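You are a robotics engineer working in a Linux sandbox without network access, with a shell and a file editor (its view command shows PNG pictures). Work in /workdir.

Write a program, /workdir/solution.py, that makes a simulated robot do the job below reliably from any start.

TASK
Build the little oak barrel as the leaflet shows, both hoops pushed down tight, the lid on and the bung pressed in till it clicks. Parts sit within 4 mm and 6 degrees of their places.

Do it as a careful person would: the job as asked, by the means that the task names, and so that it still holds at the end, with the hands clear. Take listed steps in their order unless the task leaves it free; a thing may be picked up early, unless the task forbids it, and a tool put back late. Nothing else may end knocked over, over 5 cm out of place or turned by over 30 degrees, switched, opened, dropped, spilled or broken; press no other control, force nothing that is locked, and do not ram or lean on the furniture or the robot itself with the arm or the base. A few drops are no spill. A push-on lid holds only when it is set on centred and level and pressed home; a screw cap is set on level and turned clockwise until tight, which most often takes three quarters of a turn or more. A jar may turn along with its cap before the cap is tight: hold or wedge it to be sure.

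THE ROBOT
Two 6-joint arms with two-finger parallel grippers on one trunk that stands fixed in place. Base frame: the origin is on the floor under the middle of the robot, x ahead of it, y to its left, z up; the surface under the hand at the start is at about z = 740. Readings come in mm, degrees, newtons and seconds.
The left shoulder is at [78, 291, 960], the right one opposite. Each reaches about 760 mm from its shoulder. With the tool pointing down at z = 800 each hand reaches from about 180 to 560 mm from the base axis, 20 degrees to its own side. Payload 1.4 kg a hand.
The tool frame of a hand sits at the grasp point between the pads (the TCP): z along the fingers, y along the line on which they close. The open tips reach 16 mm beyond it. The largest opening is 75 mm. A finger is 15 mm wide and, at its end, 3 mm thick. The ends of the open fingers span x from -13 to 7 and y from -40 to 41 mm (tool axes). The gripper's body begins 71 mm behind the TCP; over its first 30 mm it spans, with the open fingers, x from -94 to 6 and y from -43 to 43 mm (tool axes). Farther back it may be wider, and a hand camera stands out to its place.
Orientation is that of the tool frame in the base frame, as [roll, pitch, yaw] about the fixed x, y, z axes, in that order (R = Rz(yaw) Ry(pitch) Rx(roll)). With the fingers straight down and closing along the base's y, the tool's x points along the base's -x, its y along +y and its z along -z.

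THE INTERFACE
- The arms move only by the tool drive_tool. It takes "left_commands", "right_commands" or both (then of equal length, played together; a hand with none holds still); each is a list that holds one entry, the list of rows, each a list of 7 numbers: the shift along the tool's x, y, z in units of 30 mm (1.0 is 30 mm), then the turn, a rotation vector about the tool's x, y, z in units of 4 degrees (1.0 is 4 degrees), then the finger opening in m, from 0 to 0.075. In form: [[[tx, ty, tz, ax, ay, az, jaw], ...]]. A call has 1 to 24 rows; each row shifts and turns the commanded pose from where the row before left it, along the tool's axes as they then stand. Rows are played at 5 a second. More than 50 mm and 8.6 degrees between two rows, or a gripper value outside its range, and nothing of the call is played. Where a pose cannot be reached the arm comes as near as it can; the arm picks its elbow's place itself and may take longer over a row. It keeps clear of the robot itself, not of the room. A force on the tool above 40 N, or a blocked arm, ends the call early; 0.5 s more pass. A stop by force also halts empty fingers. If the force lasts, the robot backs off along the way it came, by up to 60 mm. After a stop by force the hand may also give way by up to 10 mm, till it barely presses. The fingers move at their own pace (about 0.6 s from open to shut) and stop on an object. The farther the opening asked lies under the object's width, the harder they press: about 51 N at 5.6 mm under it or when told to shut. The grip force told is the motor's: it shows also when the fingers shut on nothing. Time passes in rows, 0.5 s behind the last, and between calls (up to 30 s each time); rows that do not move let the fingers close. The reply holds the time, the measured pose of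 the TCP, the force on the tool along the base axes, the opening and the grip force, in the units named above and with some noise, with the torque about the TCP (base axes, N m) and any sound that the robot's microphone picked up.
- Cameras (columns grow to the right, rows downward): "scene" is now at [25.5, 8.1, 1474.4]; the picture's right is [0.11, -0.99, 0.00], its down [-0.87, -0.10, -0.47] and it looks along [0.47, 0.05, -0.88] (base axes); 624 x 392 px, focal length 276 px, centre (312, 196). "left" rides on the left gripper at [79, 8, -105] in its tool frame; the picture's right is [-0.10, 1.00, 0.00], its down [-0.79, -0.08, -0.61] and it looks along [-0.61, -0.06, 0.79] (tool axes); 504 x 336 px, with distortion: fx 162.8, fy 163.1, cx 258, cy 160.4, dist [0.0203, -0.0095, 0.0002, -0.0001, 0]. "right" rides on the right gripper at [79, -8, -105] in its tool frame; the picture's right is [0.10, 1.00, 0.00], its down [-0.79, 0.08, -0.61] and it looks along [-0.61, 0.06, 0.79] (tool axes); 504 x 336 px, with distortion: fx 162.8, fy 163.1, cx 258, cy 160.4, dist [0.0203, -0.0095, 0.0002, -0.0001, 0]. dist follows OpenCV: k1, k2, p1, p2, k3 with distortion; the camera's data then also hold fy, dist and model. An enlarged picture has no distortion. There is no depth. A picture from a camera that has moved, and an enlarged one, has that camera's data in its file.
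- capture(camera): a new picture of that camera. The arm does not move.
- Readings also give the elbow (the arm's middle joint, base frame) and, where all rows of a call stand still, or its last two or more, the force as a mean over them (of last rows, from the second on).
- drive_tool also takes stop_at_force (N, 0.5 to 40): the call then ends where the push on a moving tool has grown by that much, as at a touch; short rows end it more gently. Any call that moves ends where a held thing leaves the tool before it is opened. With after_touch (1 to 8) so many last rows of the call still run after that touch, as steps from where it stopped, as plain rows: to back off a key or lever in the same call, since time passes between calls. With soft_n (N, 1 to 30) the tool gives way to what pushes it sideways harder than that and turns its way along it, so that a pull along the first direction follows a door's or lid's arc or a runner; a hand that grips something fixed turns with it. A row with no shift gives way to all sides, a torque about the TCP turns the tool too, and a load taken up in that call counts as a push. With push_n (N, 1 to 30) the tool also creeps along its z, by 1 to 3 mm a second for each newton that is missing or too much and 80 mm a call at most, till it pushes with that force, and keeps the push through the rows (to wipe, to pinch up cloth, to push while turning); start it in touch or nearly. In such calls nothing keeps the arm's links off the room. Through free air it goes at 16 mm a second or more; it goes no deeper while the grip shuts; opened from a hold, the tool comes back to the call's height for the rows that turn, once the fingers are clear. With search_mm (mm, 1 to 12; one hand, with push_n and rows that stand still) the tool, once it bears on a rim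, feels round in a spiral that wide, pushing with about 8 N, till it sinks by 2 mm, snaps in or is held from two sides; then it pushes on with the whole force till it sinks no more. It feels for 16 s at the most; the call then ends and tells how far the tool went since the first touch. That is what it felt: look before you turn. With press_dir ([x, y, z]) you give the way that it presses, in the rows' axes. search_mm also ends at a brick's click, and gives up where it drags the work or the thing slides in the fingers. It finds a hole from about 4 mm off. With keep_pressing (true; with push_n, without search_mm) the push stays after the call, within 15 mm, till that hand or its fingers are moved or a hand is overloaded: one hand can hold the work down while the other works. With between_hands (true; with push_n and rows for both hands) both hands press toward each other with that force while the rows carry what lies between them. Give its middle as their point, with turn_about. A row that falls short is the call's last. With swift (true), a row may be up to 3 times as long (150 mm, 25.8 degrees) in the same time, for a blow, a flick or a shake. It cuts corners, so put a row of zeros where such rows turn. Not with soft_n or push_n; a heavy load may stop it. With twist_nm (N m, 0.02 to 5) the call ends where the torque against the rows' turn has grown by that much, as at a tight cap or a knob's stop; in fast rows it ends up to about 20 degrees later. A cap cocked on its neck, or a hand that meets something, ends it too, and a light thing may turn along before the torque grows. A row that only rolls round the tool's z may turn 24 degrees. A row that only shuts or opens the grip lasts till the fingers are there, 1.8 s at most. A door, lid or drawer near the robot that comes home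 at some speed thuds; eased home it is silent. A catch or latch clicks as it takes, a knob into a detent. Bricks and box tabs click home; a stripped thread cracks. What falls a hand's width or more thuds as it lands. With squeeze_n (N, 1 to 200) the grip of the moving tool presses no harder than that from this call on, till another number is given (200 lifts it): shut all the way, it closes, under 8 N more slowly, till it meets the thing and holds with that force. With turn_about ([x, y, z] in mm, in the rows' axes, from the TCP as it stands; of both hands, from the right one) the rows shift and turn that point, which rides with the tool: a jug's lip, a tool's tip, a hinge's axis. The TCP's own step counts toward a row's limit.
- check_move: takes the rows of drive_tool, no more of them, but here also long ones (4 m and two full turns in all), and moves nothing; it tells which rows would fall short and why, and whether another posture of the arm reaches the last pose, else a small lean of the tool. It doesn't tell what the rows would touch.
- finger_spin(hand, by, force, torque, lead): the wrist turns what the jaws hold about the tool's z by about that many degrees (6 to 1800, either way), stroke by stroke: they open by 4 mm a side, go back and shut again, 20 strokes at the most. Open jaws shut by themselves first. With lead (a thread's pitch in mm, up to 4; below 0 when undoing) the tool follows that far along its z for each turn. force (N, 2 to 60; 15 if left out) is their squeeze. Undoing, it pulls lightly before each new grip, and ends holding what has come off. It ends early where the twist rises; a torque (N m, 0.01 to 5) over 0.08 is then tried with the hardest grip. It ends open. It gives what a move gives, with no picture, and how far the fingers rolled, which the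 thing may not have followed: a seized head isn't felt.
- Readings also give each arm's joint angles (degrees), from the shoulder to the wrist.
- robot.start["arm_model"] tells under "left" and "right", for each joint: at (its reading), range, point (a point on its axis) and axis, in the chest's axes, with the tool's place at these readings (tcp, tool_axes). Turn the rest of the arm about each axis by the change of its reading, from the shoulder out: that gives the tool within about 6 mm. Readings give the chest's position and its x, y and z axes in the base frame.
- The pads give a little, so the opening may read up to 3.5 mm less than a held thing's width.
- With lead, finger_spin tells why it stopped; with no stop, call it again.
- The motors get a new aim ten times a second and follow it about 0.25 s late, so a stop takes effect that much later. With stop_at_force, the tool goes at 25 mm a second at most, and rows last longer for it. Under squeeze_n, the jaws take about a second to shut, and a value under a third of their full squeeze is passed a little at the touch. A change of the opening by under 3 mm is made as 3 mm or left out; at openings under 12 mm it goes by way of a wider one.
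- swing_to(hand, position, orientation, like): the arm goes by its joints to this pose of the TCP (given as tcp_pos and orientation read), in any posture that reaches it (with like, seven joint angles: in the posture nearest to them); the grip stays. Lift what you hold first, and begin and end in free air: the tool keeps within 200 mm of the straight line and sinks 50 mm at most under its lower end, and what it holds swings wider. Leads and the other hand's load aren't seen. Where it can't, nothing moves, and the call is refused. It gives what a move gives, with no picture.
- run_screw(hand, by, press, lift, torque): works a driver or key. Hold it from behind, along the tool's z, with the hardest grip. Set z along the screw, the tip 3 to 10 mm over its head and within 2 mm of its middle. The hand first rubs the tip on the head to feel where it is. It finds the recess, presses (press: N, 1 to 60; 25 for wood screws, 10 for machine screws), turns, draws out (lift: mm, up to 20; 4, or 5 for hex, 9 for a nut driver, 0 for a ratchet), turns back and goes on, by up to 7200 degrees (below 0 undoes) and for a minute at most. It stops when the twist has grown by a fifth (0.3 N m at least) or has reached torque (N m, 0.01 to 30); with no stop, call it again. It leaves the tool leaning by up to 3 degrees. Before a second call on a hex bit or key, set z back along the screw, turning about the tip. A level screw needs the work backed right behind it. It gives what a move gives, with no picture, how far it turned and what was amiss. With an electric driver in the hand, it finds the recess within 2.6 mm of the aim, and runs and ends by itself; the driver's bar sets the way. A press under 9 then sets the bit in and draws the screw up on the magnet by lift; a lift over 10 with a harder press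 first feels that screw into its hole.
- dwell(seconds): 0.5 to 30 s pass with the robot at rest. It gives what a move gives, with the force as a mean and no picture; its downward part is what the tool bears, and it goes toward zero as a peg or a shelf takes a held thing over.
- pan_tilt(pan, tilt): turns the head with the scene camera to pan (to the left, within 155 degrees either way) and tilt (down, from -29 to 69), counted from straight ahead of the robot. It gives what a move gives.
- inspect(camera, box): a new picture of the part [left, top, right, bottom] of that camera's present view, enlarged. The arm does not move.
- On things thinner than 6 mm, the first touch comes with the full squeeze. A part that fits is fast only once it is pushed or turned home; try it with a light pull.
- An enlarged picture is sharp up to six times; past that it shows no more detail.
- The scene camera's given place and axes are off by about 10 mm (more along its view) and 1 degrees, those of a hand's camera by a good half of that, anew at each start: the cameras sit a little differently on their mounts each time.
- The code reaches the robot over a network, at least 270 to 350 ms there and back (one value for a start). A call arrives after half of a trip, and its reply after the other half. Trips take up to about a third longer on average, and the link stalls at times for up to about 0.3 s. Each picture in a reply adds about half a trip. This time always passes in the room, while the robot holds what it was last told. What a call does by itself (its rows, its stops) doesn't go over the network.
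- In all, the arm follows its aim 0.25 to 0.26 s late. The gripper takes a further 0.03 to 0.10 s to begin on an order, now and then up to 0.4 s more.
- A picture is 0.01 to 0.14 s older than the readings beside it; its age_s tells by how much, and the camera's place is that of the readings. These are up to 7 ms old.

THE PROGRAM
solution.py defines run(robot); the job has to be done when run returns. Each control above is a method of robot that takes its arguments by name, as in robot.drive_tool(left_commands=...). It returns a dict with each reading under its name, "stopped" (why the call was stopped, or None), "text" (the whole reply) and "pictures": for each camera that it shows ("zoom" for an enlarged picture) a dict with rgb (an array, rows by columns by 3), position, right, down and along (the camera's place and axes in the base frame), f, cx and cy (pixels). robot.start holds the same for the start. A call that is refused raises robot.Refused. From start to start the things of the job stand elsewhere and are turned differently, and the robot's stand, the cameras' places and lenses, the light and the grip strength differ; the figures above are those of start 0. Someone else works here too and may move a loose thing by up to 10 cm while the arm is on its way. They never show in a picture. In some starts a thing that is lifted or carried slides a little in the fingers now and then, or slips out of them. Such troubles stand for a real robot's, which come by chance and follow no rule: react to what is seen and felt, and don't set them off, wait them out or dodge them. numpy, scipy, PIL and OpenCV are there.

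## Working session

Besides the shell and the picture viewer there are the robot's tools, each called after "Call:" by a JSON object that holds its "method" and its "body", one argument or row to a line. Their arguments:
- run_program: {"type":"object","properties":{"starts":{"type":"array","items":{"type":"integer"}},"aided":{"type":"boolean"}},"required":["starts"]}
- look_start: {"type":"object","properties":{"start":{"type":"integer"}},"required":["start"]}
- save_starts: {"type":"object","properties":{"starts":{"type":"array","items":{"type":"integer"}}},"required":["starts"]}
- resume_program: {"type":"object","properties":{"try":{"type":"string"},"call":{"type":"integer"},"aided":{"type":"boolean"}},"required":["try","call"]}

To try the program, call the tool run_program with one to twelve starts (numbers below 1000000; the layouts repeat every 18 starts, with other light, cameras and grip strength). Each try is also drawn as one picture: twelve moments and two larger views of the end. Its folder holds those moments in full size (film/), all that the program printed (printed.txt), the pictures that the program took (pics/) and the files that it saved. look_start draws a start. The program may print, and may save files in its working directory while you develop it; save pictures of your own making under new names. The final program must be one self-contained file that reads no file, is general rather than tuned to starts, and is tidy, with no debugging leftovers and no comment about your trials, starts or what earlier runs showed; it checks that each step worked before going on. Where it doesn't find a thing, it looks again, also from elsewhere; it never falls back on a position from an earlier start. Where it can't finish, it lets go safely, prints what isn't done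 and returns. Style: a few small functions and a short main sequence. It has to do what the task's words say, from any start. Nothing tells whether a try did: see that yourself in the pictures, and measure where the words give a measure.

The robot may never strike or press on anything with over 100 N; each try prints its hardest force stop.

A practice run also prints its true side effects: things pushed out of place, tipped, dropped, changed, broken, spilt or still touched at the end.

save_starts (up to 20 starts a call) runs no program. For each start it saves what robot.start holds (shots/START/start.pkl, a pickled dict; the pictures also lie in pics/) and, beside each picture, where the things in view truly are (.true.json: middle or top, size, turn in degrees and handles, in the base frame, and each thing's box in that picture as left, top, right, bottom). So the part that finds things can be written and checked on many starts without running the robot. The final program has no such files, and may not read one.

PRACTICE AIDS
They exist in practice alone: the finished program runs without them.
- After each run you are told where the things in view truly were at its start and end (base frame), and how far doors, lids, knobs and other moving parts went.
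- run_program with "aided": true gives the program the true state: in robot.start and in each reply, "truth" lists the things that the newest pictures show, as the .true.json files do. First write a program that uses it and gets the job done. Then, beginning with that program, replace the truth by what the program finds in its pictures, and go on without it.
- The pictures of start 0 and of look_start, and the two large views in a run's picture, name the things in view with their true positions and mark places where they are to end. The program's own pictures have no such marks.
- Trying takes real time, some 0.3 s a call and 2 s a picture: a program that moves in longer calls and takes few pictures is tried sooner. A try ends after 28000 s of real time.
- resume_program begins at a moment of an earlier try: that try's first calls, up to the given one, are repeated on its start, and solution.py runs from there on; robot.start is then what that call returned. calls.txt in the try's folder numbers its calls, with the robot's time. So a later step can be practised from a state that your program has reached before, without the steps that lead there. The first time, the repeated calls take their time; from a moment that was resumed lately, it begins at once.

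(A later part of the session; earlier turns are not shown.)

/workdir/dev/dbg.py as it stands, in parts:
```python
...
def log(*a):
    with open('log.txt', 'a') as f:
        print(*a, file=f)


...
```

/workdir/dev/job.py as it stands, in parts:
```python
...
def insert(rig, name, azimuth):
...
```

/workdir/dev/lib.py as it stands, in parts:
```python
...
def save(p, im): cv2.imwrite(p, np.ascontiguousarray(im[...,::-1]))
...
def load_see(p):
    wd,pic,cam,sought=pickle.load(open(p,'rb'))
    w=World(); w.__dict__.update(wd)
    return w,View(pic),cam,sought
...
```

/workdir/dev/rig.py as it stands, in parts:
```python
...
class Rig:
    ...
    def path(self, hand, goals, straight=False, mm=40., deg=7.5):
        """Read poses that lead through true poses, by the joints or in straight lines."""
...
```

Call:
{"method": "run_program", "body": {
  "starts": [0,1,2,3,4,6,7,14,15,16,17,11]
}}

```text
start 0: the program ran to its end; ended at 951 s after 540 calls; force stops 0; side effects: none; picture: runs/025_start0/film.png
truly, at the start (base frame, mm): barrel foot middle [521.0, 122.0, 752.0], turned 107.0 degrees; oak stave middle [401.0, -5.0, 751.0], turned -153.0 degrees; oak stave middle [416.0, -94.0, 751.0], turned -151.0 degrees; oak stave middle [432.0, -176.0, 751.0], turned -178.0 degrees; oak stave middle [344.0, -257.0, 751.0], turned 152.0 degrees; oak stave middle [378.0, 261.0, 751.0], turned -160.0 degrees; oak stave middle [381.0, 339.0, 751.0], turned -146.0 degrees; oak stave middle [393.0, 419.0, 751.0], turned 120.0 degrees; oak stave middle [417.0, 540.0, 751.0], turned 150.0 degrees; large hoop middle [560.0, 312.0, 748.0], turned 173.0 degrees; small hoop middle [626.0, 507.0, 748.0], turned 6.0 degrees; barrel lid middle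 [570.0, -55.0, 755.0], turned 2.0 degrees; cork bung middle [462.0, -398.0, 755.0], turned 97.0 degrees
truly, at the end (base frame, mm): barrel foot middle [325.0, 7.0, 752.0], turned 113.0 degrees; oak stave middle [277.0, -14.0, 824.0], turned -156.0 degrees; oak stave middle [306.0, -42.0, 824.0], turned -111.0 degrees; oak stave middle [374.0, -12.0, 824.0], turned -21.0 degrees; oak stave middle [346.0, -41.0, 824.0], turned -66.0 degrees; oak stave middle [373.0, 28.0, 824.0], turned 24.0 degrees; oak stave middle [344.0, 56.0, 824.0], turned 69.0 degrees; oak stave middle [304.0, 55.0, 824.0], turned 114.0 degrees; oak stave middle [276.0, 26.0, 824.0], turned 159.0 degrees; large hoop middle [325.0, 7.0, 865.0], turned 122.0 degrees; small hoop middle [325.0, 7.0, 890.0], turned -107.0 degrees; barrel lid middle [326.0, 7.0, 912.0], turned -68.0 degrees; cork bung middle [326.0, 7.0, 917.0], turned -64.0 degrees; folded teal t-shirt middle [453.0, -631.0, 771.0], turned -89.0 degrees; folded teal t-shirt middle [444.0, -628.0, 750.0], turned -91.0 degrees
Trying again: CHAOS the held thing left the tool
Trying again: CHAOS the held thing left the tool
Trying again: stopped in row 12 (right hand): the held thing left the tool; the commanded pose is now the measured one
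The barrel is built.

start 1: the program ran to its end; ended at 918 s after 513 calls; force stops 0; side effects: none; picture: runs/025_start1/film.png
truly, at the start (base frame, mm): barrel foot middle [377.0, -24.0, 752.0], turned -180.0 degrees; oak stave middle [284.0, -167.0, 751.0], turned -154.0 degrees; oak stave middle [243.0, -242.0, 751.0], turned -152.0 degrees; oak stave middle [249.0, -320.0, 751.0], turned -173.0 degrees; oak stave middle [319.0, -450.0, 751.0], turned 169.0 degrees; oak stave middle [291.0, 106.0, 751.0], turned -151.0 degrees; oak stave middle [267.0, 181.0, 751.0], turned -145.0 degrees; oak stave middle [278.0, 265.0, 751.0], turned 119.0 degrees; oak stave middle [282.0, 379.0, 751.0], turned 160.0 degrees; large hoop middle [476.0, 134.0, 748.0], turned 177.0 degrees; small hoop middle [485.0, 294.0, 748.0], turned 168.0 degrees; barrel lid middle [458.0, -229.0, 755.0], turned -79.0 degrees; cork bung middle [567.0, -275.0, 755.0], turned 42.0 degrees; barrel leaflet middle [681.0, 3.0, 873.0], turned -88.0 degrees
truly, at the end (base frame, mm): barrel foot middle [326.0, -10.0, 752.0], turned 157.0 degrees; oak stave middle [375.0, -31.0, 824.0], turned -23.0 degrees; oak stave middle [346.0, -59.0, 824.0], turned -68.0 degrees; oak stave middle [306.0, -59.0, 824.0], turned -113.0 degrees; oak stave middle [278.0, -30.0, 824.0], turned -158.0 degrees; oak stave middle [278.0, 10.0, 824.0], turned 157.0 degrees; oak stave middle [375.0, 10.0, 824.0], turned 22.0 degrees; oak stave middle [347.0, 38.0, 824.0], turned 67.0 degrees; oak stave middle [306.0, 38.0, 824.0], turned 112.0 degrees; large hoop middle [326.0, -10.0, 866.0], turned -158.0 degrees; small hoop middle [326.0, -10.0, 890.0], turned 69.0 degrees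; barrel lid middle [327.0, -10.0, 912.0], turned -23.0 degrees; cork bung middle [327.0, -10.0, 917.0], turned 41.0 degrees
Trying again: CHAOS the held thing left the tool
The barrel is built.

start 2: the program ran to its end; ended at 654 s after 377 calls; force stops 0; side effects: none; picture: runs/025_start2/film.png
truly, at the start (base frame, mm): barrel foot middle [478.0, -69.0, 752.0], turned -120.0 degrees; oak stave middle [376.0, -207.0, 751.0], turned -147.0 degrees; oak stave middle [374.0, -282.0, 751.0], turned -150.0 degrees; oak stave middle [354.0, -374.0, 751.0], turned 175.0 degrees; oak stave middle [350.0, -458.0, 751.0], turned 151.0 degrees; oak stave middle [332.0, 64.0, 751.0], turned -156.0 degrees; oak stave middle [303.0, 136.0, 751.0], turned -150.0 degrees; oak stave middle [329.0, 216.0, 751.0], turned 115.0 degrees; oak stave middle [336.0, 354.0, 751.0], turned -177.0 degrees; large hoop middle [507.0, 101.0, 748.0], turned 175.0 degrees; small hoop middle [579.0, 368.0, 748.0], turned 29.0 degrees; barrel lid middle [559.0, -344.0, 755.0], turned -119.0 degrees; cork bung middle [296.0, -546.0, 755.0], turned 109.0 degrees
truly, at the end (base frame, mm): barrel foot middle [328.0, -1.0, 752.0], turned -112.0 degrees; oak stave middle [379.0, -22.0, 824.0], turned -23.0 degrees; oak stave middle [350.0, -52.0, 824.0], turned -67.0 degrees; oak stave middle [307.0, -52.0, 824.0], turned -112.0 degrees; oak stave middle [350.0, -458.0, 751.0], turned 151.0 degrees; oak stave middle [307.0, 51.0, 824.0], turned 112.0 degrees; oak stave middle [381.0, 62.0, 751.0], turned -101.0 degrees; oak stave middle [380.0, 21.0, 824.0], turned 22.0 degrees; oak stave middle [350.0, 51.0, 824.0], turned 67.0 degrees; large hoop middle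 [509.0, 101.0, 748.0], turned 175.0 degrees; small hoop middle [579.0, 368.0, 748.0], turned 29.0 degrees; barrel lid middle [559.0, -344.0, 755.0], turned -119.0 degrees; cork bung middle [296.0, -546.0, 755.0], turned 109.0 degrees
Trying again: CHAOS the held thing left the tool
Trying again: CHAOS the held thing left the tool
Trying again: the stave is out of reach
Trying again: the stave is out of reach
Trying again: the stave is out of reach
Trying again: the stave is out of reach
Trying again: the stave is out of reach
Trying again: the stave is out of reach
Not done: staves, large hoop, small hoop, lid, bung

start 3: the program crashed; ended at 345 s after 189 calls; force stops 0; side effects: ab stave5 is still touched; picture: runs/025_start3/film.png
truly, at the start (base frame, mm): barrel foot middle [320.0, 93.0, 752.0], turned 86.0 degrees; oak stave middle [315.0, -59.0, 751.0], turned -147.0 degrees; oak stave middle [273.0, -153.0, 751.0], turned -151.0 degrees; oak stave middle [279.0, -234.0, 751.0], turned -170.0 degrees; oak stave middle [400.0, -355.0, 751.0], turned 152.0 degrees; oak stave middle [248.0, 211.0, 751.0], turned -144.0 degrees; oak stave middle [259.0, 297.0, 751.0], turned -141.0 degrees; oak stave middle [272.0, 377.0, 751.0], turned 122.0 degrees; oak stave middle [310.0, 480.0, 751.0], turned 147.0 degrees; large hoop middle [494.0, 151.0, 748.0], turned -172.0 degrees; small hoop middle [480.0, 362.0, 748.0], turned 10.0 degrees; barrel lid middle [516.0, -87.0, 755.0], turned 89.0 degrees; cork bung middle [426.0, -123.0, 755.0], turned 174.0 degrees; barrel leaflet middle [696.0, 106.0, 873.0], turned -94.0 degrees
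truly, at the end (base frame, mm): barrel foot middle [348.0, -164.0, 752.0], turned 53.0 degrees; oak stave middle [483.0, -202.0, 751.0], turned 146.0 degrees; oak stave middle [378.0, -206.0, 826.0], turned -38.0 degrees; oak stave middle [278.0, -241.0, 751.0], turned 73.0 degrees; oak stave middle [400.0, -355.0, 751.0], turned 152.0 degrees; oak stave middle [428.0, -179.0, 772.0], turned 76.0 degrees; oak stave middle [278.0, -349.0, 895.0], turned 98.0 degrees; oak stave middle [272.0, 377.0, 751.0], turned 122.0 degrees; oak stave middle [310.0, 480.0, 751.0], turned 147.0 degrees; large hoop middle [494.0, 151.0, 748.0], turned -172.0 degrees; small hoop middle [480.0, 362.0, 748.0], turned 10.0 degrees; barrel lid middle [516.0, -87.0, 755.0], turned 89.0 degrees; cork bung middle [451.0, -155.0, 758.0], turned -165.0 degrees; folded teal t-shirt middle [353.0, -681.0, 771.0], turned -89.0 degrees; folded teal t-shirt middle [345.0, -677.0, 750.0], turned -91.0 degrees
Trying again: CHAOS the held thing left the tool
Trying again: CHAOS the held thing left the tool
Traceback (most recent call last):
  File "solution.py", line 1606, in run
    build(rig)
    ~~~~~^^^^^
  File "solution.py", line 1407, in build
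    recover(rig)
    ~~~~~~~^^^^^
  File "solution.py", line 1577, in recover
    _recover(rig)
    ~~~~~~~~^^^^^
  File "solution.py", line 1387, in recover
    survey(rig)
    ~~~~~~^^^^^
  File "solution.py", line 1521, in g
    out = f(*a, **kw)
  File "solution.py", line 1006, in survey
    near = [n for n in loose if nearest_view(w, views, 'scene', w.pose(n)[:3, 3]) is view]
                                                                ~~~~~~^^^
  File "solution.py", line 370, in pose
    return self.chain(name)[0]
           ~~~~~~~~~~^^^^^^
  File "solution.py", line 365, in chain
    T, frames = self.chain(self.parent[name])
                           ~~~~~~~~~~~^^^^^^
KeyError: 'stave 3'

start 4: the program ran to its end; ended at 891 s after 516 calls; force stops 0; side effects: none; picture: runs/025_start4/film.png
truly, at the start (base frame, mm): barrel foot middle [315.0, -60.0, 752.0], turned 85.0 degrees; oak stave middle [338.0, -186.0, 751.0], turned -159.0 degrees; oak stave middle [300.0, -300.0, 751.0], turned -148.0 degrees; oak stave middle [310.0, -375.0, 751.0], turned -177.0 degrees; oak stave middle [384.0, -485.0, 751.0], turned 165.0 degrees; oak stave middle [309.0, 51.0, 751.0], turned -148.0 degrees; oak stave middle [362.0, 138.0, 751.0], turned -148.0 degrees; oak stave middle [338.0, 224.0, 751.0], turned 126.0 degrees; oak stave middle [327.0, 335.0, 751.0], turned 147.0 degrees; large hoop middle [534.0, 145.0, 748.0], turned -170.0 degrees; small hoop middle [541.0, 346.0, 748.0], turned 26.0 degrees; barrel lid middle [538.0, -135.0, 755.0], turned -42.0 degrees; cork bung middle [617.0, -365.0, 755.0], turned -24.0 degrees
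truly, at the end (base frame, mm): barrel foot middle [329.0, 5.0, 752.0], turned 69.0 degrees; oak stave middle [378.0, -14.0, 824.0], turned -21.0 degrees; oak stave middle [350.0, -43.0, 824.0], turned -66.0 degrees; oak stave middle [310.0, -44.0, 824.0], turned -111.0 degrees; oak stave middle [281.0, -17.0, 824.0], turned -156.0 degrees; oak stave middle [280.0, 24.0, 824.0], turned 159.0 degrees; oak stave middle [377.0, 26.0, 824.0], turned 24.0 degrees; oak stave middle [348.0, 54.0, 824.0], turned 69.0 degrees; oak stave middle [308.0, 53.0, 824.0], turned 114.0 degrees; large hoop middle [329.0, 5.0, 865.0], turned 170.0 degrees; small hoop middle [329.0, 5.0, 890.0], turned -71.0 degrees; barrel lid middle [330.0, 5.0, 912.0], turned -22.0 degrees; cork bung middle [331.0, 5.0, 917.0], turned -13.0 degrees
Trying again: stopped in row 8 (right hand): the held thing left the tool; the commanded pose is now the measured one
Trying again: stopped in row 6 (left hand): the held thing left the tool; the commanded pose is now the measured one
The barrel is built.

start 6: the program ran to its end; ended at 996 s after 560 calls; force stops 0; side effects: none; picture: runs/025_start6/film.png
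truly, at the start (base frame, mm): barrel foot middle [482.0, -7.0, 752.0], turned -50.0 degrees; oak stave middle [291.0, -164.0, 751.0], turned -161.0 degrees; oak stave middle [279.0, -243.0, 751.0], turned -153.0 degrees; oak stave middle [276.0, -328.0, 751.0], turned -176.0 degrees; oak stave middle [303.0, -419.0, 751.0], turned 141.0 degrees; oak stave middle [255.0, 83.0, 751.0], turned -133.0 degrees; oak stave middle [257.0, 195.0, 751.0], turned -151.0 degrees; oak stave middle [287.0, 275.0, 751.0], turned 121.0 degrees; oak stave middle [317.0, 377.0, 751.0], turned 178.0 degrees; large hoop middle [455.0, 160.0, 748.0], turned -180.0 degrees; small hoop middle [516.0, 372.0, 748.0], turned -46.0 degrees; barrel lid middle [472.0, -227.0, 755.0], turned -134.0 degrees; cork bung middle [448.0, -358.0, 755.0], turned 57.0 degrees; barrel leaflet middle [703.0, -105.0, 873.0], turned -95.0 degrees
truly, at the end (base frame, mm): barrel foot middle [334.0, 3.0, 752.0], turned -67.0 degrees; oak stave middle [383.0, -17.0, 824.0], turned -22.0 degrees; oak stave middle [355.0, -45.0, 824.0], turned -67.0 degrees; oak stave middle [314.0, -46.0, 824.0], turned -112.0 degrees; oak stave middle [285.0, -18.0, 824.0], turned -157.0 degrees; oak stave middle [285.0, 22.0, 824.0], turned 158.0 degrees; oak stave middle [382.0, 24.0, 824.0], turned 23.0 degrees; oak stave middle [353.0, 52.0, 824.0], turned 68.0 degrees; oak stave middle [313.0, 51.0, 824.0], turned 113.0 degrees; large hoop middle [334.0, 3.0, 866.0], turned -156.0 degrees; small hoop middle [334.0, 3.0, 890.0], turned 118.0 degrees; barrel lid middle [335.0, 4.0, 912.0], turned -67.0 degrees; cork bung middle [335.0, 4.0, 917.0], turned -100.0 degrees
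Trying again: CHAOS the held thing left the tool
Trying again: CHAOS the held thing left the tool
Trying again: CHAOS the held thing left the tool
The barrel is built.

start 7: the program ran to its end; ended at 1095 s after 615 calls; force stops 0; side effects: none; picture: runs/025_start7/film.png
truly, at the start (base frame, mm): barrel foot middle [460.0, 101.0, 752.0], turned 88.0 degrees; oak stave middle [297.0, -58.0, 751.0], turned -147.0 degrees; oak stave middle [281.0, -140.0, 751.0], turned -155.0 degrees; oak stave middle [282.0, -227.0, 751.0], turned -172.0 degrees; oak stave middle [255.0, -346.0, 751.0], turned 151.0 degrees; oak stave middle [286.0, 171.0, 751.0], turned -144.0 degrees; oak stave middle [302.0, 275.0, 751.0], turned -144.0 degrees; oak stave middle [286.0, 358.0, 751.0], turned 121.0 degrees; oak stave middle [274.0, 498.0, 751.0], turned 138.0 degrees; large hoop middle [503.0, 280.0, 748.0], turned 150.0 degrees; small hoop middle [456.0, 530.0, 748.0], turned -68.0 degrees; barrel lid middle [473.0, -51.0, 755.0], turned 114.0 degrees; cork bung middle [313.0, 66.0, 755.0], turned 28.0 degrees
truly, at the end (base frame, mm): barrel foot middle [316.0, 1.0, 752.0], turned 69.0 degrees; oak stave middle [337.0, -48.0, 824.0], turned -66.0 degrees; oak stave middle [365.0, -19.0, 824.0], turned -21.0 degrees; oak stave middle [297.0, -48.0, 824.0], turned -111.0 degrees; oak stave middle [268.0, -20.0, 824.0], turned -156.0 degrees; oak stave middle [267.0, 20.0, 824.0], turned 159.0 degrees; oak stave middle [364.0, 22.0, 824.0], turned 24.0 degrees; oak stave middle [335.0, 50.0, 824.0], turned 69.0 degrees; oak stave middle [295.0, 49.0, 824.0], turned 114.0 degrees; large hoop middle [316.0, 1.0, 865.0], turned 40.0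 degrees; small hoop middle [316.0, 1.0, 890.0], turned -164.0 degrees; barrel lid middle [316.0, 1.0, 912.0], turned 114.0 degrees; cork bung middle [316.0, 1.0, 917.0], turned 50.0 degrees; folded teal t-shirt middle [353.0, -681.0, 771.0], turned -89.0 degrees; folded teal t-shirt middle [344.0, -678.0, 750.0], turned -91.0 degrees
Trying again: CHAOS the held thing left the tool
Trying again: CHAOS the held thing left the tool
Trying again: CHAOS the held thing left the tool
Trying again: the stave is not where it was
Trying again: CHAOS the held thing left the tool
The barrel is built.

start 14: the program ran to its end; ended at 935 s after 536 calls; force stops 0; side effects: none; picture: runs/025_start14/film.png
truly, at the start (base frame, mm): barrel foot middle [351.0, -32.0, 752.0], turned -12.0 degrees; oak stave middle [277.0, -167.0, 751.0], turned -159.0 degrees; oak stave middle [278.0, -250.0, 751.0], turned -156.0 degrees; oak stave middle [270.0, -326.0, 751.0], turned -178.0 degrees; oak stave middle [298.0, -458.0, 751.0], turned 159.0 degrees; oak stave middle [275.0, 112.0, 751.0], turned -154.0 degrees; oak stave middle [259.0, 187.0, 751.0], turned -147.0 degrees; oak stave middle [264.0, 275.0, 751.0], turned 120.0 degrees; oak stave middle [255.0, 354.0, 751.0], turned 154.0 degrees; large hoop middle [481.0, 192.0, 748.0], turned -8.0 degrees; small hoop middle [483.0, 366.0, 748.0], turned 162.0 degrees; barrel lid middle [472.0, -328.0, 755.0], turned 106.0 degrees; cork bung middle [514.0, -155.0, 755.0], turned -55.0 degrees; barrel leaflet middle [694.0, 8.0, 873.0], turned -94.0 degrees
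truly, at the end (base frame, mm): barrel foot middle [320.0, -1.0, 752.0], turned -23.0 degrees; oak stave middle [369.0, -21.0, 824.0], turned -23.0 degrees; oak stave middle [340.0, -49.0, 824.0], turned -68.0 degrees; oak stave middle [300.0, -49.0, 824.0], turned -113.0 degrees; oak stave middle [272.0, -20.0, 824.0], turned -158.0 degrees; oak stave middle [301.0, 48.0, 824.0], turned 112.0 degrees; oak stave middle [369.0, 19.0, 824.0], turned 22.0 degrees; oak stave middle [341.0, 48.0, 824.0], turned 67.0 degrees; oak stave middle [272.0, 20.0, 824.0], turned 157.0 degrees; large hoop middle [321.0, 0.0, 865.0], turned 12.0 degrees; small hoop middle [321.0, 0.0, 890.0], turned 65.0 degrees; barrel lid middle [322.0, 0.0, 912.0], turned 156.0 degrees; cork bung middle [322.0, 0.0, 917.0], turned -168.0 degrees
Trying again: the stave is not where it was
Trying again: CHAOS the held thing left the tool
The barrel is built.

start 15: the program ran to its end; ended at 901 s after 498 calls; force stops 0; side effects: none; picture: runs/025_start15/film.png
truly, at the start (base frame, mm): barrel foot middle [273.0, -37.0, 752.0], turned -7.0 degrees; oak stave middle [304.0, -159.0, 751.0], turned -163.0 degrees; oak stave middle [273.0, -242.0, 751.0], turned -151.0 degrees; oak stave middle [248.0, -328.0, 751.0], turned -167.0 degrees; oak stave middle [275.0, -406.0, 751.0], turned 152.0 degrees; oak stave middle [270.0, 93.0, 751.0], turned -154.0 degrees; oak stave middle [317.0, 193.0, 751.0], turned -154.0 degrees; oak stave middle [244.0, 277.0, 751.0], turned 118.0 degrees; oak stave middle [271.0, 354.0, 751.0], turned 166.0 degrees; large hoop middle [462.0, 59.0, 748.0], turned 163.0 degrees; small hoop middle [459.0, 360.0, 748.0], turned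 -85.0 degrees; barrel lid middle [474.0, -214.0, 755.0], turned -110.0 degrees; cork bung middle [414.0, -536.0, 755.0], turned 64.0 degrees; barrel leaflet middle [666.0, -55.0, 873.0], turned -90.0 degrees
truly, at the end (base frame, mm): barrel foot middle [321.0, 2.0, 752.0], turned -23.0 degrees; oak stave middle [370.0, -18.0, 824.0], turned -23.0 degrees; oak stave middle [341.0, -46.0, 824.0], turned -68.0 degrees; oak stave middle [301.0, -46.0, 824.0], turned -113.0 degrees; oak stave middle [273.0, -18.0, 824.0], turned -158.0 degrees; oak stave middle [342.0, 51.0, 824.0], turned 67.0 degrees; oak stave middle [370.0, 22.0, 824.0], turned 22.0 degrees; oak stave middle [301.0, 51.0, 824.0], turned 112.0 degrees; oak stave middle [273.0, 22.0, 824.0], turned 157.0 degrees; large hoop middle [321.0, 2.0, 866.0], turned -174.0 degrees; small hoop middle [321.0, 2.0, 890.0], turned 177.0 degrees; barrel lid middle [322.0, 3.0, 912.0], turned -67.0 degrees; cork bung middle [322.0, 3.0, 917.0], turned -92.0 degrees
Trying again: CHAOS the held thing left the tool
The barrel is built.

start 16: the program crashed; ended at 889 s after 527 calls; force stops 0; side effects: none; picture: runs/025_start16/film.png
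truly, at the start (base frame, mm): barrel foot middle [456.0, -64.0, 752.0], turned -99.0 degrees; oak stave middle [275.0, 69.0, 751.0], turned -118.0 degrees; oak stave middle [281.0, -121.0, 751.0], turned -174.0 degrees; oak stave middle [252.0, -234.0, 751.0], turned -172.0 degrees; oak stave middle [263.0, -309.0, 751.0], turned 155.0 degrees; oak stave middle [257.0, 191.0, 751.0], turned -159.0 degrees; oak stave middle [266.0, 302.0, 751.0], turned -151.0 degrees; oak stave middle [275.0, 373.0, 751.0], turned 122.0 degrees; oak stave middle [335.0, 510.0, 751.0], turned 160.0 degrees; large hoop middle [460.0, 216.0, 748.0], turned 161.0 degrees; small hoop middle [541.0, 484.0, 748.0], turned 24.0 degrees; barrel lid middle [454.0, -238.0, 755.0], turned 68.0 degrees; cork bung middle [296.0, -391.0, 755.0], turned -96.0 degrees; barrel leaflet middle [664.0, 4.0, 873.0], turned -93.0 degrees
truly, at the end (base frame, mm): barrel foot middle [329.0, 0.0, 752.0], turned -113.0 degrees; oak stave middle [280.0, -19.0, 824.0], turned -158.0 degrees; oak stave middle [377.0, -20.0, 824.0], turned -23.0 degrees; oak stave middle [349.0, -48.0, 824.0], turned -68.0 degrees; oak stave middle [308.0, -48.0, 824.0], turned -113.0 degrees; oak stave middle [378.0, 20.0, 824.0], turned 22.0 degrees; oak stave middle [349.0, 49.0, 824.0], turned 67.0 degrees; oak stave middle [309.0, 49.0, 824.0], turned 112.0 degrees; oak stave middle [280.0, 21.0, 824.0], turned 157.0 degrees; large hoop middle [329.0, 1.0, 866.0], turned -172.0 degrees; small hoop middle [329.0, 1.0, 890.0], turned -75.0 degrees; barrel lid middle [330.0, 1.0, 912.0], turned 112.0 degrees; cork bung middle [299.0, -453.0, 755.0], turned 94.0 degrees; folded teal t-shirt middle [353.0, -681.0, 771.0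], turned -89.0 degrees; folded teal t-shirt middle [344.0, -678.0, 750.0], turned -91.0 degrees
Trying again: CHAOS the held thing left the tool
Trying again: CHAOS the held thing left the tool
Trying again: stopped in row 6 (right hand): the held thing left the tool; the commanded pose is now the measured one
Trying again: the bung is not where it was
Traceback (most recent call last):
  File "solution.py", line 1606, in run
    build(rig)
    ~~~~~^^^^^
  File "solution.py", line 1407, in build
    recover(rig)
    ~~~~~~~^^^^^
  File "solution.py", line 1577, in recover
    _recover(rig)
    ~~~~~~~~^^^^^
  File "solution.py", line 1387, in recover
    survey(rig)
    ~~~~~~^^^^^
  File "solution.py", line 1521, in g
    out = f(*a, **kw)
  File "solution.py", line 1006, in survey
    near = [n for n in loose if nearest_view(w, views, 'scene', w.pose(n)[:3, 3]) is view]
                                                                ~~~~~~^^^
  File "solution.py", line 370, in pose
    return self.chain(name)[0]
           ~~~~~~~~~~^^^^^^
  File "solution.py", line 365, in chain
    T, frames = self.chain(self.parent[name])
                           ~~~~~~~~~~~^^^^^^
KeyError: 'bung'

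start 17: the program ran to its end; ended at 914 s after 522 calls; force stops 0; side effects: none; picture: runs/025_start17/film.png
truly, at the start (base frame, mm): barrel foot middle [506.0, 11.0, 752.0], turned -95.0 degrees; oak stave middle [369.0, -121.0, 751.0], turned -156.0 degrees; oak stave middle [381.0, -202.0, 751.0], turned -152.0 degrees; oak stave middle [391.0, -280.0, 751.0], turned -171.0 degrees; oak stave middle [467.0, -391.0, 751.0], turned 123.0 degrees; oak stave middle [383.0, 136.0, 751.0], turned -161.0 degrees; oak stave middle [361.0, 242.0, 751.0], turned -152.0 degrees; oak stave middle [381.0, 315.0, 751.0], turned 120.0 degrees; oak stave middle [378.0, 409.0, 751.0], turned 175.0 degrees; large hoop middle [560.0, 216.0, 748.0], turned -174.0 degrees; small hoop middle [569.0, 429.0, 748.0], turned -117.0 degrees; barrel lid middle [549.0, -152.0, 755.0], turned 66.0 degrees; cork bung middle [619.0, -322.0, 755.0], turned 6.0 degrees
truly, at the end (base frame, mm): barrel foot middle [320.0, -7.0, 752.0], turned -113.0 degrees; oak stave middle [271.0, -26.0, 824.0], turned -158.0 degrees; oak stave middle [368.0, -27.0, 824.0], turned -23.0 degrees; oak stave middle [339.0, -55.0, 824.0], turned -68.0 degrees; oak stave middle [299.0, -55.0, 824.0], turned -113.0 degrees; oak stave middle [369.0, 13.0, 824.0], turned 22.0 degrees; oak stave middle [340.0, 42.0, 824.0], turned 67.0 degrees; oak stave middle [300.0, 42.0, 824.0], turned 112.0 degrees; oak stave middle [271.0, 14.0, 824.0], turned 157.0 degrees; large hoop middle [320.0, -6.0, 865.0], turned 99.0 degrees; small hoop middle [361.0, 175.0, 748.0], turned 99.0 degrees; barrel lid middle [549.0, -152.0, 755.0], turned 66.0 degrees; cork bung middle [619.0, -322.0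, 755.0], turned 6.0 degrees
Trying again: the stave is not where it was
Trying again: CHAOS the held thing left the tool
Trying again: CHAOS the held thing left the tool
Trying again: the small hoop is not where it was
Trying again: the small hoop is missing
Trying again: the small hoop is missing
Trying again: the small hoop is missing
Trying again: the small hoop is missing
Not done: small hoop, lid, bung

start 11: the program ran to its end; ended at 956 s after 544 calls; force stops 0; side effects: none; picture: runs/025_start11/film.png
truly, at the start (base frame, mm): barrel foot middle [291.0, 53.0, 752.0], turned -92.0 degrees; oak stave middle [246.0, -75.0, 751.0], turned -144.0 degrees; oak stave middle [318.0, -183.0, 751.0], turned -148.0 degrees; oak stave middle [295.0, -274.0, 751.0], turned -179.0 degrees; oak stave middle [328.0, -393.0, 751.0], turned 136.0 degrees; oak stave middle [258.0, 158.0, 751.0], turned -151.0 degrees; oak stave middle [268.0, 227.0, 751.0], turned -148.0 degrees; oak stave middle [334.0, 317.0, 751.0], turned 120.0 degrees; oak stave middle [315.0, 400.0, 751.0], turned 166.0 degrees; large hoop middle [453.0, 175.0, 748.0], turned 99.0 degrees; small hoop middle [537.0, 475.0, 748.0], turned -142.0 degrees; barrel lid middle [448.0, -52.0, 755.0], turned 54.0 degrees; cork bung middle [481.0, -234.0, 755.0], turned 142.0 degrees; barrel leaflet middle [645.0, 112.0, 873.0], turned -90.0 degrees
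truly, at the end (base frame, mm): barrel foot middle [330.0, -1.0, 752.0], turned -112.0 degrees; oak stave middle [350.0, -49.0, 824.0], turned -67.0 degrees; oak stave middle [379.0, -21.0, 824.0], turned -22.0 degrees; oak stave middle [310.0, -50.0, 824.0], turned -112.0 degrees; oak stave middle [281.0, -21.0, 824.0], turned -157.0 degrees; oak stave middle [378.0, 20.0, 824.0], turned 23.0 degrees; oak stave middle [349.0, 48.0, 824.0], turned 68.0 degrees; oak stave middle [309.0, 48.0, 824.0], turned 113.0 degrees; oak stave middle [281.0, 19.0, 824.0], turned 158.0 degrees; large hoop middle [330.0, -1.0, 865.0], turned 122.0 degrees; small hoop middle [330.0, -1.0, 890.0], turned 165.0 degrees; barrel lid middle [331.0, 0.0, 912.0], turned 113.0 degrees; cork bung middle [331.0, 0.0, 917.0], turned 165.0 degrees; barrel leaflet middle [649.0, 113.0, 873.0], turned -89.0 degrees; folded teal t-shirt middle [353.0, -731.0, 771.0], turned -89.0 degrees; folded teal t-shirt middle [344.0, -728.0, 750.0], turned -91.0 degrees
Trying again: CHAOS the held thing left the tool
Trying again: CHAOS the held thing left the tool
The barrel is built.
```

```bash
cd /workdir/runs; cat > ../dev/drops.py <<'EOF'
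import sys,glob,re
for d in sorted(glob.glob(f'/workdir/runs/{sys.argv[1]}_start*')):
    if len(sys.argv)>2 and d.split('start')[1] not in sys.argv[2:]: continue
    print('##',d.split('/')[-1]); last='';on=False
    for l in open(d+'/log.txt'):
        l=re.sub(r'\s+',' ',l).strip()
        if l.startswith('> ') and not l.startswith('> survey'): last=l
        if 'left the tool' in l and l.startswith('!!') or 'CHAOS drop' in l: print('  ',last[:34],'|',l.replace('the held thing left the tool','LEFT')[:90]); on=True
        elif l.startswith('TROUBLE') and 'left the tool' not in l: print('     ',l[:90]); on=True
        elif on and (l.startswith('< find') or l.startswith('> put_aside') or 'out of reach' in l): print('     ',l[:120])
EOF
python3 ../dev/drops.py 025
```

```text
## 025_start0
   > put_down stave 2 [ 340. -360. 75 | !! [43] CHAOS drop of stave 2 row 1/12 at [424.5, -140.3, 827.5]
      < find scene stave 2 0.96 None [414.9 -43. 751.2] x [0. 0. 1.] z [-1. 0. 0.]
      > put_aside stave 2
   > put_down foot [330. 0. 740.] | !! [80] CHAOS drop of foot row 2/7 at [315.8, 9.5, 817.7]
      < find scene foot 0.84 None [474. 61.2 739.9] x [ 0.9 0.3 -0. ] z [0. 0. 1.]
   > hand_over stave 5 -1 | !! [217] heard: thud / stopped in row 12 (right hand): LEFT
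      < find scene stave 5 0.88 None [ 399.9 -218.3 751. ] x [-0. 0. -1.] z [0.8 0.6 0. ]
## 025_start1
   > insert stave 2 0 | !! [73] CHAOS drop of stave 2 row 0/11 at [319.8, 75.7, 948.3]
      < find scene stave 2 0.86 None [247.8 179.3 751. ] x [ 0. 0. -1.] z [ 0.6 -0.8 -0. ]
## 025_start11
   > take lid 21.7 right [-32. 3. 35. | !! [25] CHAOS drop of lid row 1/6 at [425.1, -70.2, 826.8]
      < find scene lid 0.92 None [446. -54.2 740. ] x [0.6 0.8 0. ] z [ 0. -0. 1.]
      > put_aside stave 7
      > put_aside lid
   > put_down foot [330. 0. 740.] | !! [78] CHAOS drop of foot row 0/4 at [386.7, 19.3, 819.2]
      < find scene foot 0.82 None [290.2 50.9 739.9] x [ 1. -0. -0.] z [ 0. -0. 1.]
## 025_start14
      TROUBLE [54] the stave is not where it was
   > insert stave 6 90 | !! [222] CHAOS drop of stave 6 row 3/5 at [299.4, 55.1, 915.4]
      < find scene stave 6 0.91 None [269.4 135.9 751. ] x [ 0. 0. -1.] z [ 0.5 -0.9 -0. ]
      > put_aside stave 6
## 025_start15
   > take stave 4 21.2 right [9. 0. 1 | !! [290] CHAOS drop of stave 4 row 2/6 at [270.6, -409.6, 827.9]
      < find scene stave 4 0.96 None [ 280.4 -410.3 751.1] x [ 0. -0. 1.] z [-1. 0. 0.]
## 025_start16
   > take stave 4 19.6 left [ 9. -0.  | !! [207] CHAOS drop of stave 4 row 0/6 at [270.3, 377.6, 799.5]
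      < find scene stave 4 0.97 None [268.9 377.2 751.3] x [-0. -0. 1.] z [-1. -0. -0.]
   > take stave 0 21.2 right [9. 0. 1 | !! [325] CHAOS drop of stave 0 row 3/6 at [473.4, -338.8, 827.5]
      < find scene stave 0 0.96 None [ 481.6 -339.4 751.2] x [0. 0. 1.] z [-1. -0.1 0. ]
   > take bung 21.9 right [ 0. 3. 34. | !! [505] stopped in row 6 (right hand): LEFT
      < find scene bung 0.90 None [ 311.5 -468.7 754. ] x [-0. 0. -1.] z [-0.6 0.8 0.1]
      > put_aside bung
      < find right camera bung 0.68 None [ 319.9 -477.7 754. ] x [-0. 0. -1.] z [-0.7 0.7 0.1]
      TROUBLE [519] the bung is not where it was
      TROUBLE in recover [527] 'bung'
## 025_start17
      TROUBLE [252] the stave is not where it was
   > take large hoop 21.8 left [27. 5 | !! [337] CHAOS drop of large hoop row 6/20 at [306.8, 330.0, 955.9]
      < find scene large hoop 0.84 None [398. 276.1 739.9] x [ 1. 0. -0.] z [0. 0. 1.]
   > take small hoop 19.8 left [38. 3 | !! [417] CHAOS drop of small hoop row 19/23 at [375.7, 21.1, 956.1]
      < find scene small hoop 0.55 NOT FOUND
      < find left camera small hoop 0.55 NOT FOUND
      < find right camera small hoop 0.56 None [368.5 183.3 740. ] x [1. 0. 0.] z [-0. 0. 1.]
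      < find left camera small hoop 0.55 NOT FOUND
      TROUBLE [437] the small hoop is not where it was
      < find scene small hoop 0.55 NOT FOUND
      < find left camera small hoop 0.55 NOT FOUND
      < find right camera small hoop 0.55 NOT FOUND
      < find left camera small hoop 0.55 NOT FOUND
      < find right camera small hoop 0.55 NOT FOUND
      TROUBLE [458] the small hoop is missing
      < find scene small hoop 0.55 NOT FOUND
      < find left camera small hoop 0.55 NOT FOUND
      < find right camera small hoop 0.55 NOT FOUND
      < find left camera small hoop 0.55 NOT FOUND
      < find right camera small hoop 0.55 NOT FOUND
      TROUBLE [479] the small hoop is missing
      < find scene small hoop 0.55 NOT FOUND
      < find left camera small hoop 0.55 NOT FOUND
      < find right camera small hoop 0.55 NOT FOUND
      < find left camera small hoop 0.55 NOT FOUND
      < find right camera small hoop 0.55 NOT FOUND
      TROUBLE [500] the small hoop is missing
      < find scene small hoop 0.55 NOT FOUND
      < find left camera small hoop 0.55 NOT FOUND
      < find right camera small hoop 0.55 NOT FOUND
      < find left camera small hoop 0.55 NOT FOUND
      < find right camera small hoop 0.55 NOT FOUND
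      TROUBLE [521] the small hoop is missing
## 025_start2
   > put_down foot [330. 0. 740.] | !! [59] CHAOS drop of foot row 1/6 at [314.0, 0.3, 826.8]
      < find scene foot 0.74 None [437. -54.9 739.9] x [ 1. 0.3 -0. ] z [ 0. -0. 1.]
   > insert stave 4 45 | !! [178] CHAOS drop of stave 4 row 2/9 at [346.6, 114.4, 962.1]
      < find scene stave 4 0.55 NOT FOUND
      < find left camera stave 4 0.55 NOT FOUND
      < find right camera stave 4 0.55 NOT FOUND
      < find left camera stave 4 0.81 None [381.8 62.7 751. ] x [ 0. -0. -1.] z [ 0.7 -0.7 0. ]
      > put_aside stave 4
      TROUBLE [331] the stave is out of reach
      > put_aside stave 4
      TROUBLE [340] the stave is out of reach
      > put_aside stave 4
      TROUBLE [349] the stave is out of reach
      > put_aside stave 4
      TROUBLE [358] the stave is out of reach
      > put_aside stave 4
      TROUBLE [367] the stave is out of reach
      > put_aside stave 4
      TROUBLE [376] the stave is out of reach
## 025_start3
   > insert stave 2 45 | !! [140] CHAOS drop of stave 2 row 4/9 at [355.6, 102.9, 942.7]
      < find scene stave 2 0.82 None [289.6 232.5 751. ] x [ 0. 0. -1.] z [ 0.7 -0.8 -0. ]
   > insert stave 2 45 | !! [180] CHAOS drop of stave 2 row 1/4 at [346.4, 60.3, 923.1]
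      TROUBLE in recover [189] 'stave 3'
## 025_start4
   > hand_over stave 6 -1 | !! [159] stopped in row 8 (right hand): LEFT
      < find scene stave 6 0.97 None [ 336.8 -245.1 751.2] x [0. 0. 1.] z [-1. 0.1 0. ]
   > take large hoop 21.9 left [43. 4 | !! [342] stopped in row 6 (left hand): LEFT
      < find scene large hoop 0.93 None [544.4 143.2 739.9] x [ 1. 0. -0.] z [0. 0. 1.]
## 025_start6
   > hand_over stave 7 -1 | !! [292] CHAOS drop of stave 7 row 15/17 at [332.5, -136.9, 964.5]
      < find scene stave 7 0.84 None [ 344.4 -136.8 751. ] x [ 0. -0. -1.] z [ 0.4 0.9 -0. ]
      > put_aside stave 7
   > hand_over stave 7 -1 | !! [329] CHAOS drop of stave 7 row 0/14 at [361.2, -154.2, 906.2]
      < find scene stave 7 0.85 None [ 357.2 -160. 751. ] x [ 0. 0. -1.] z [0.7 0.7 0. ]
   > take small hoop 22.0 left [53. - | !! [425] CHAOS drop of small hoop row 16/24 at [373.4, 179.0, 960.4]
      < find scene small hoop 0.84 None [365.4 301.3 739.9] x [ 1. -0. -0.] z [0. 0. 1.]
## 025_start7
   > take stave 0 21.2 right [9. 0. 1 | !! [25] CHAOS drop of stave 0 row 2/6 at [293.3, -52.7, 829.6]
      < find scene stave 0 0.97 None [312.8 -60.5 751.2] x [0. 0. 1.] z [-1. -0.1 0. ]
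      > put_aside bung
      > put_aside stave 0
   > insert stave 4 0 | !! [110] CHAOS drop of stave 4 row 1/5 at [375.7, 27.8, 921.6]
      < find scene stave 4 0.69 None [521.2 77.9 751. ] x [-0. -0. -1.] z [ 0.9 0.4 -0. ]
   > hand_over stave 2 1 | !! [132] CHAOS drop of stave 2 row 16/18 at [272.1, 123.8, 930.0]
      < find scene stave 2 0.96 None [303.8 110.4 751.2] x [-0. 0. 1.] z [-0.6 -0.8 0. ]
      > put_aside stave 4
      < find left camera stave 4 0.84 None [498.4 140.7 750.9] x [-0. -0. -1.] z [ 0.9 0.4 -0. ]
      TROUBLE [365] the stave is not where it was
   > take lid 21.5 right [32. -3. 35. | !! [540] CHAOS drop of lid row 9/21 at [327.9, -287.5, 965.9]
      < find scene lid 0.89 None [ 316.4 -312.1 740. ] x [ 0. -1. -0.] z [ 0. -0. 1.]
```

```bash
cd /workdir/runs; grep -A14 "CHAOS drop of stave 2 row 1/4" 025_start3/log.txt | cut -c1-150; cat > /tmp/a.py <<'EOF'
import sys; sys.path.insert(0,'/workdir/dev')
from lib import *
ims=[]
for f in ('025_start3/pic189','025_start17/pic425','025_start2/pic339'):
    import os
    g=sorted(glob.glob('/workdir/runs/'+f[:-3]+'*.pkl'),key=lambda p:abs(int(p[-7:-4])-int(f[-3:])))[0]
    w,v,cam,_=load_see(g); print(g,cam); ims.append(cv2.resize(v.rgb,(504,336)))
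ims.append(cv2.imread('/workdir/runs/025_start17/o436.jpg')[...,::-1])
ims+= [cv2.imread(f'/workdir/runs/025_start16/o{n}.jpg')[...,::-1] for n in (518,)]
ims.append(cv2.resize(load_see('/workdir/runs/025_start16/pic519.pkl')[1].rgb,(504,336)))
save('/tmp/m.png',np.vstack([np.hstack(ims[:3]),np.hstack(ims[3:])]))
EOF
python3 /tmp/a.py; tail -14 025_start16/log.txt | cut -c1-150
```

```text
   !! [180] CHAOS drop of stave 2 row 1/4 at [346.4, 60.3, 923.1]
TROUBLE [180] CHAOS the held thing left the tool
    [181] right [347.   52.7 920.9] short  F [1.2, 1.8, 0.3] gap 13.8
> survey
< follow_barrel 0.05 [441.6 -80.8 739.    0.   -0.1  23.3]
  [189] scene: s3 27, s4 99
TROUBLE in recover [189] 'stave 3'
/workdir/runs/025_start3/pic189.pkl scene
/workdir/runs/025_start17/pic425.pkl scene
/workdir/runs/025_start2/pic339.pkl scene
  [515] scene: 
  [515] scene: foot 55
< find scene bung 0.90 None [ 311.5 -468.7  754. ] x [-0.  0. -1.] z [-0.6  0.8  0.1]
== bung [516] t=873.7
> place_bung bung
> put_aside bung
> take bung 5.7 right [-5.  0. 32.]
  [518] right camera: bung 31
< find right camera bung 0.68 None [ 319.9 -477.7  754. ] x [-0.  0. -1.] z [-0.7  0.7  0.1]
TROUBLE [519] the bung is not where it was
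> survey
< follow_barrel 0.73 [327.   -0.5 739.6   0.    0.5  22.7]
  [527] scene: bung 21
TROUBLE in recover [527] 'bung'Traceback (most recent call last):
  File "/tmp/a.py", line 11, in <module>
    save('/tmp/m.png',np.vstack([np.hstack(ims[:3]),np.hstack(ims[3:])]))
                                                    ~~~~~~~~~^^^^^^^^^
    return _nx.concatenate(arrs, 1, dtype=dtype, casting=casting)
           ~~~~~~~~~~~~~~~^^^^^^^^^^^^^^^^^^^^^^^^^^^^^^^^^^^^^^^
ValueError: all the input array dimensions except for the concatenation axis must match exactly, but along dimension 0, the array at index 0 has size 332 and the array at index 2 has size 336
```

View /tmp/m.png

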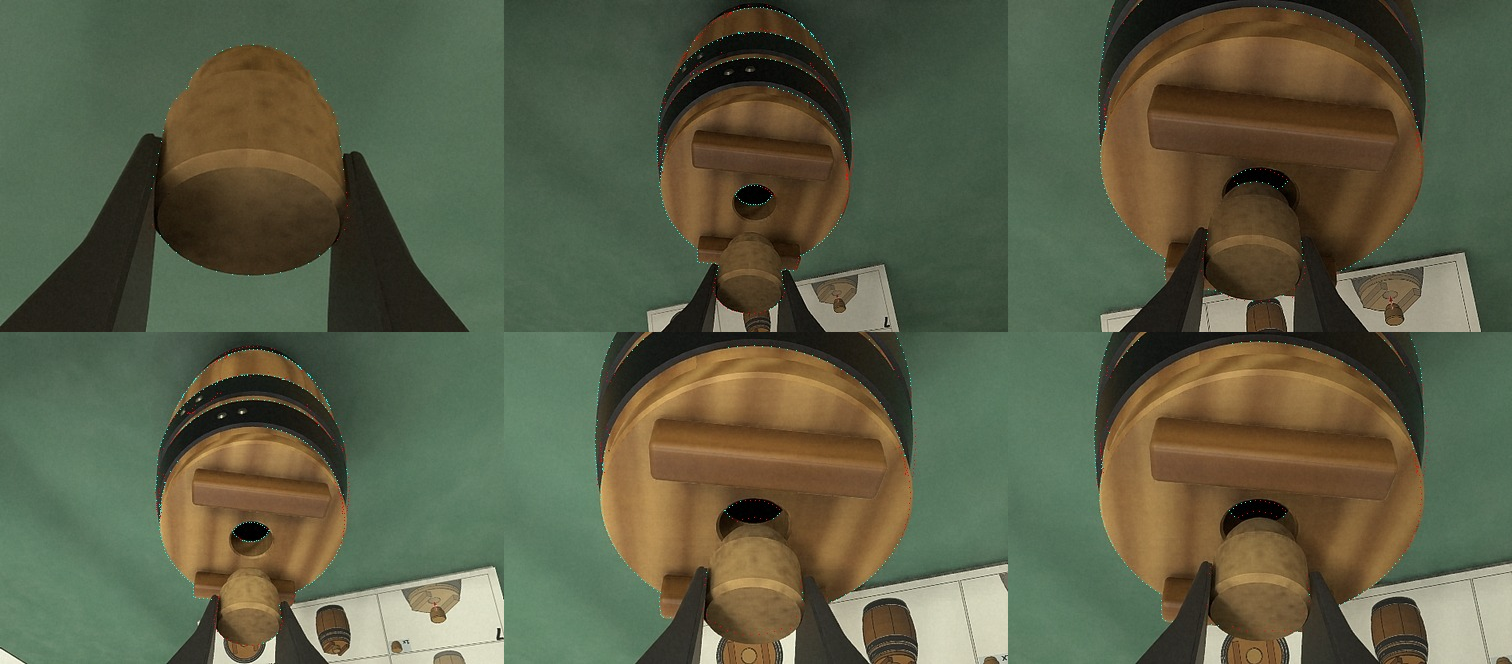

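```bash
cd /workdir/runs; sed -i 's/^save(/ims=[cv2.resize(np.ascontiguousarray(i),(420,280)) for i in ims]\nsave(/' /tmp/a.py; python3 /tmp/a.py
```

```text
/workdir/runs/025_start3/pic189.pkl scene
/workdir/runs/025_start17/pic425.pkl scene
/workdir/runs/025_start2/pic339.pkl scene
```

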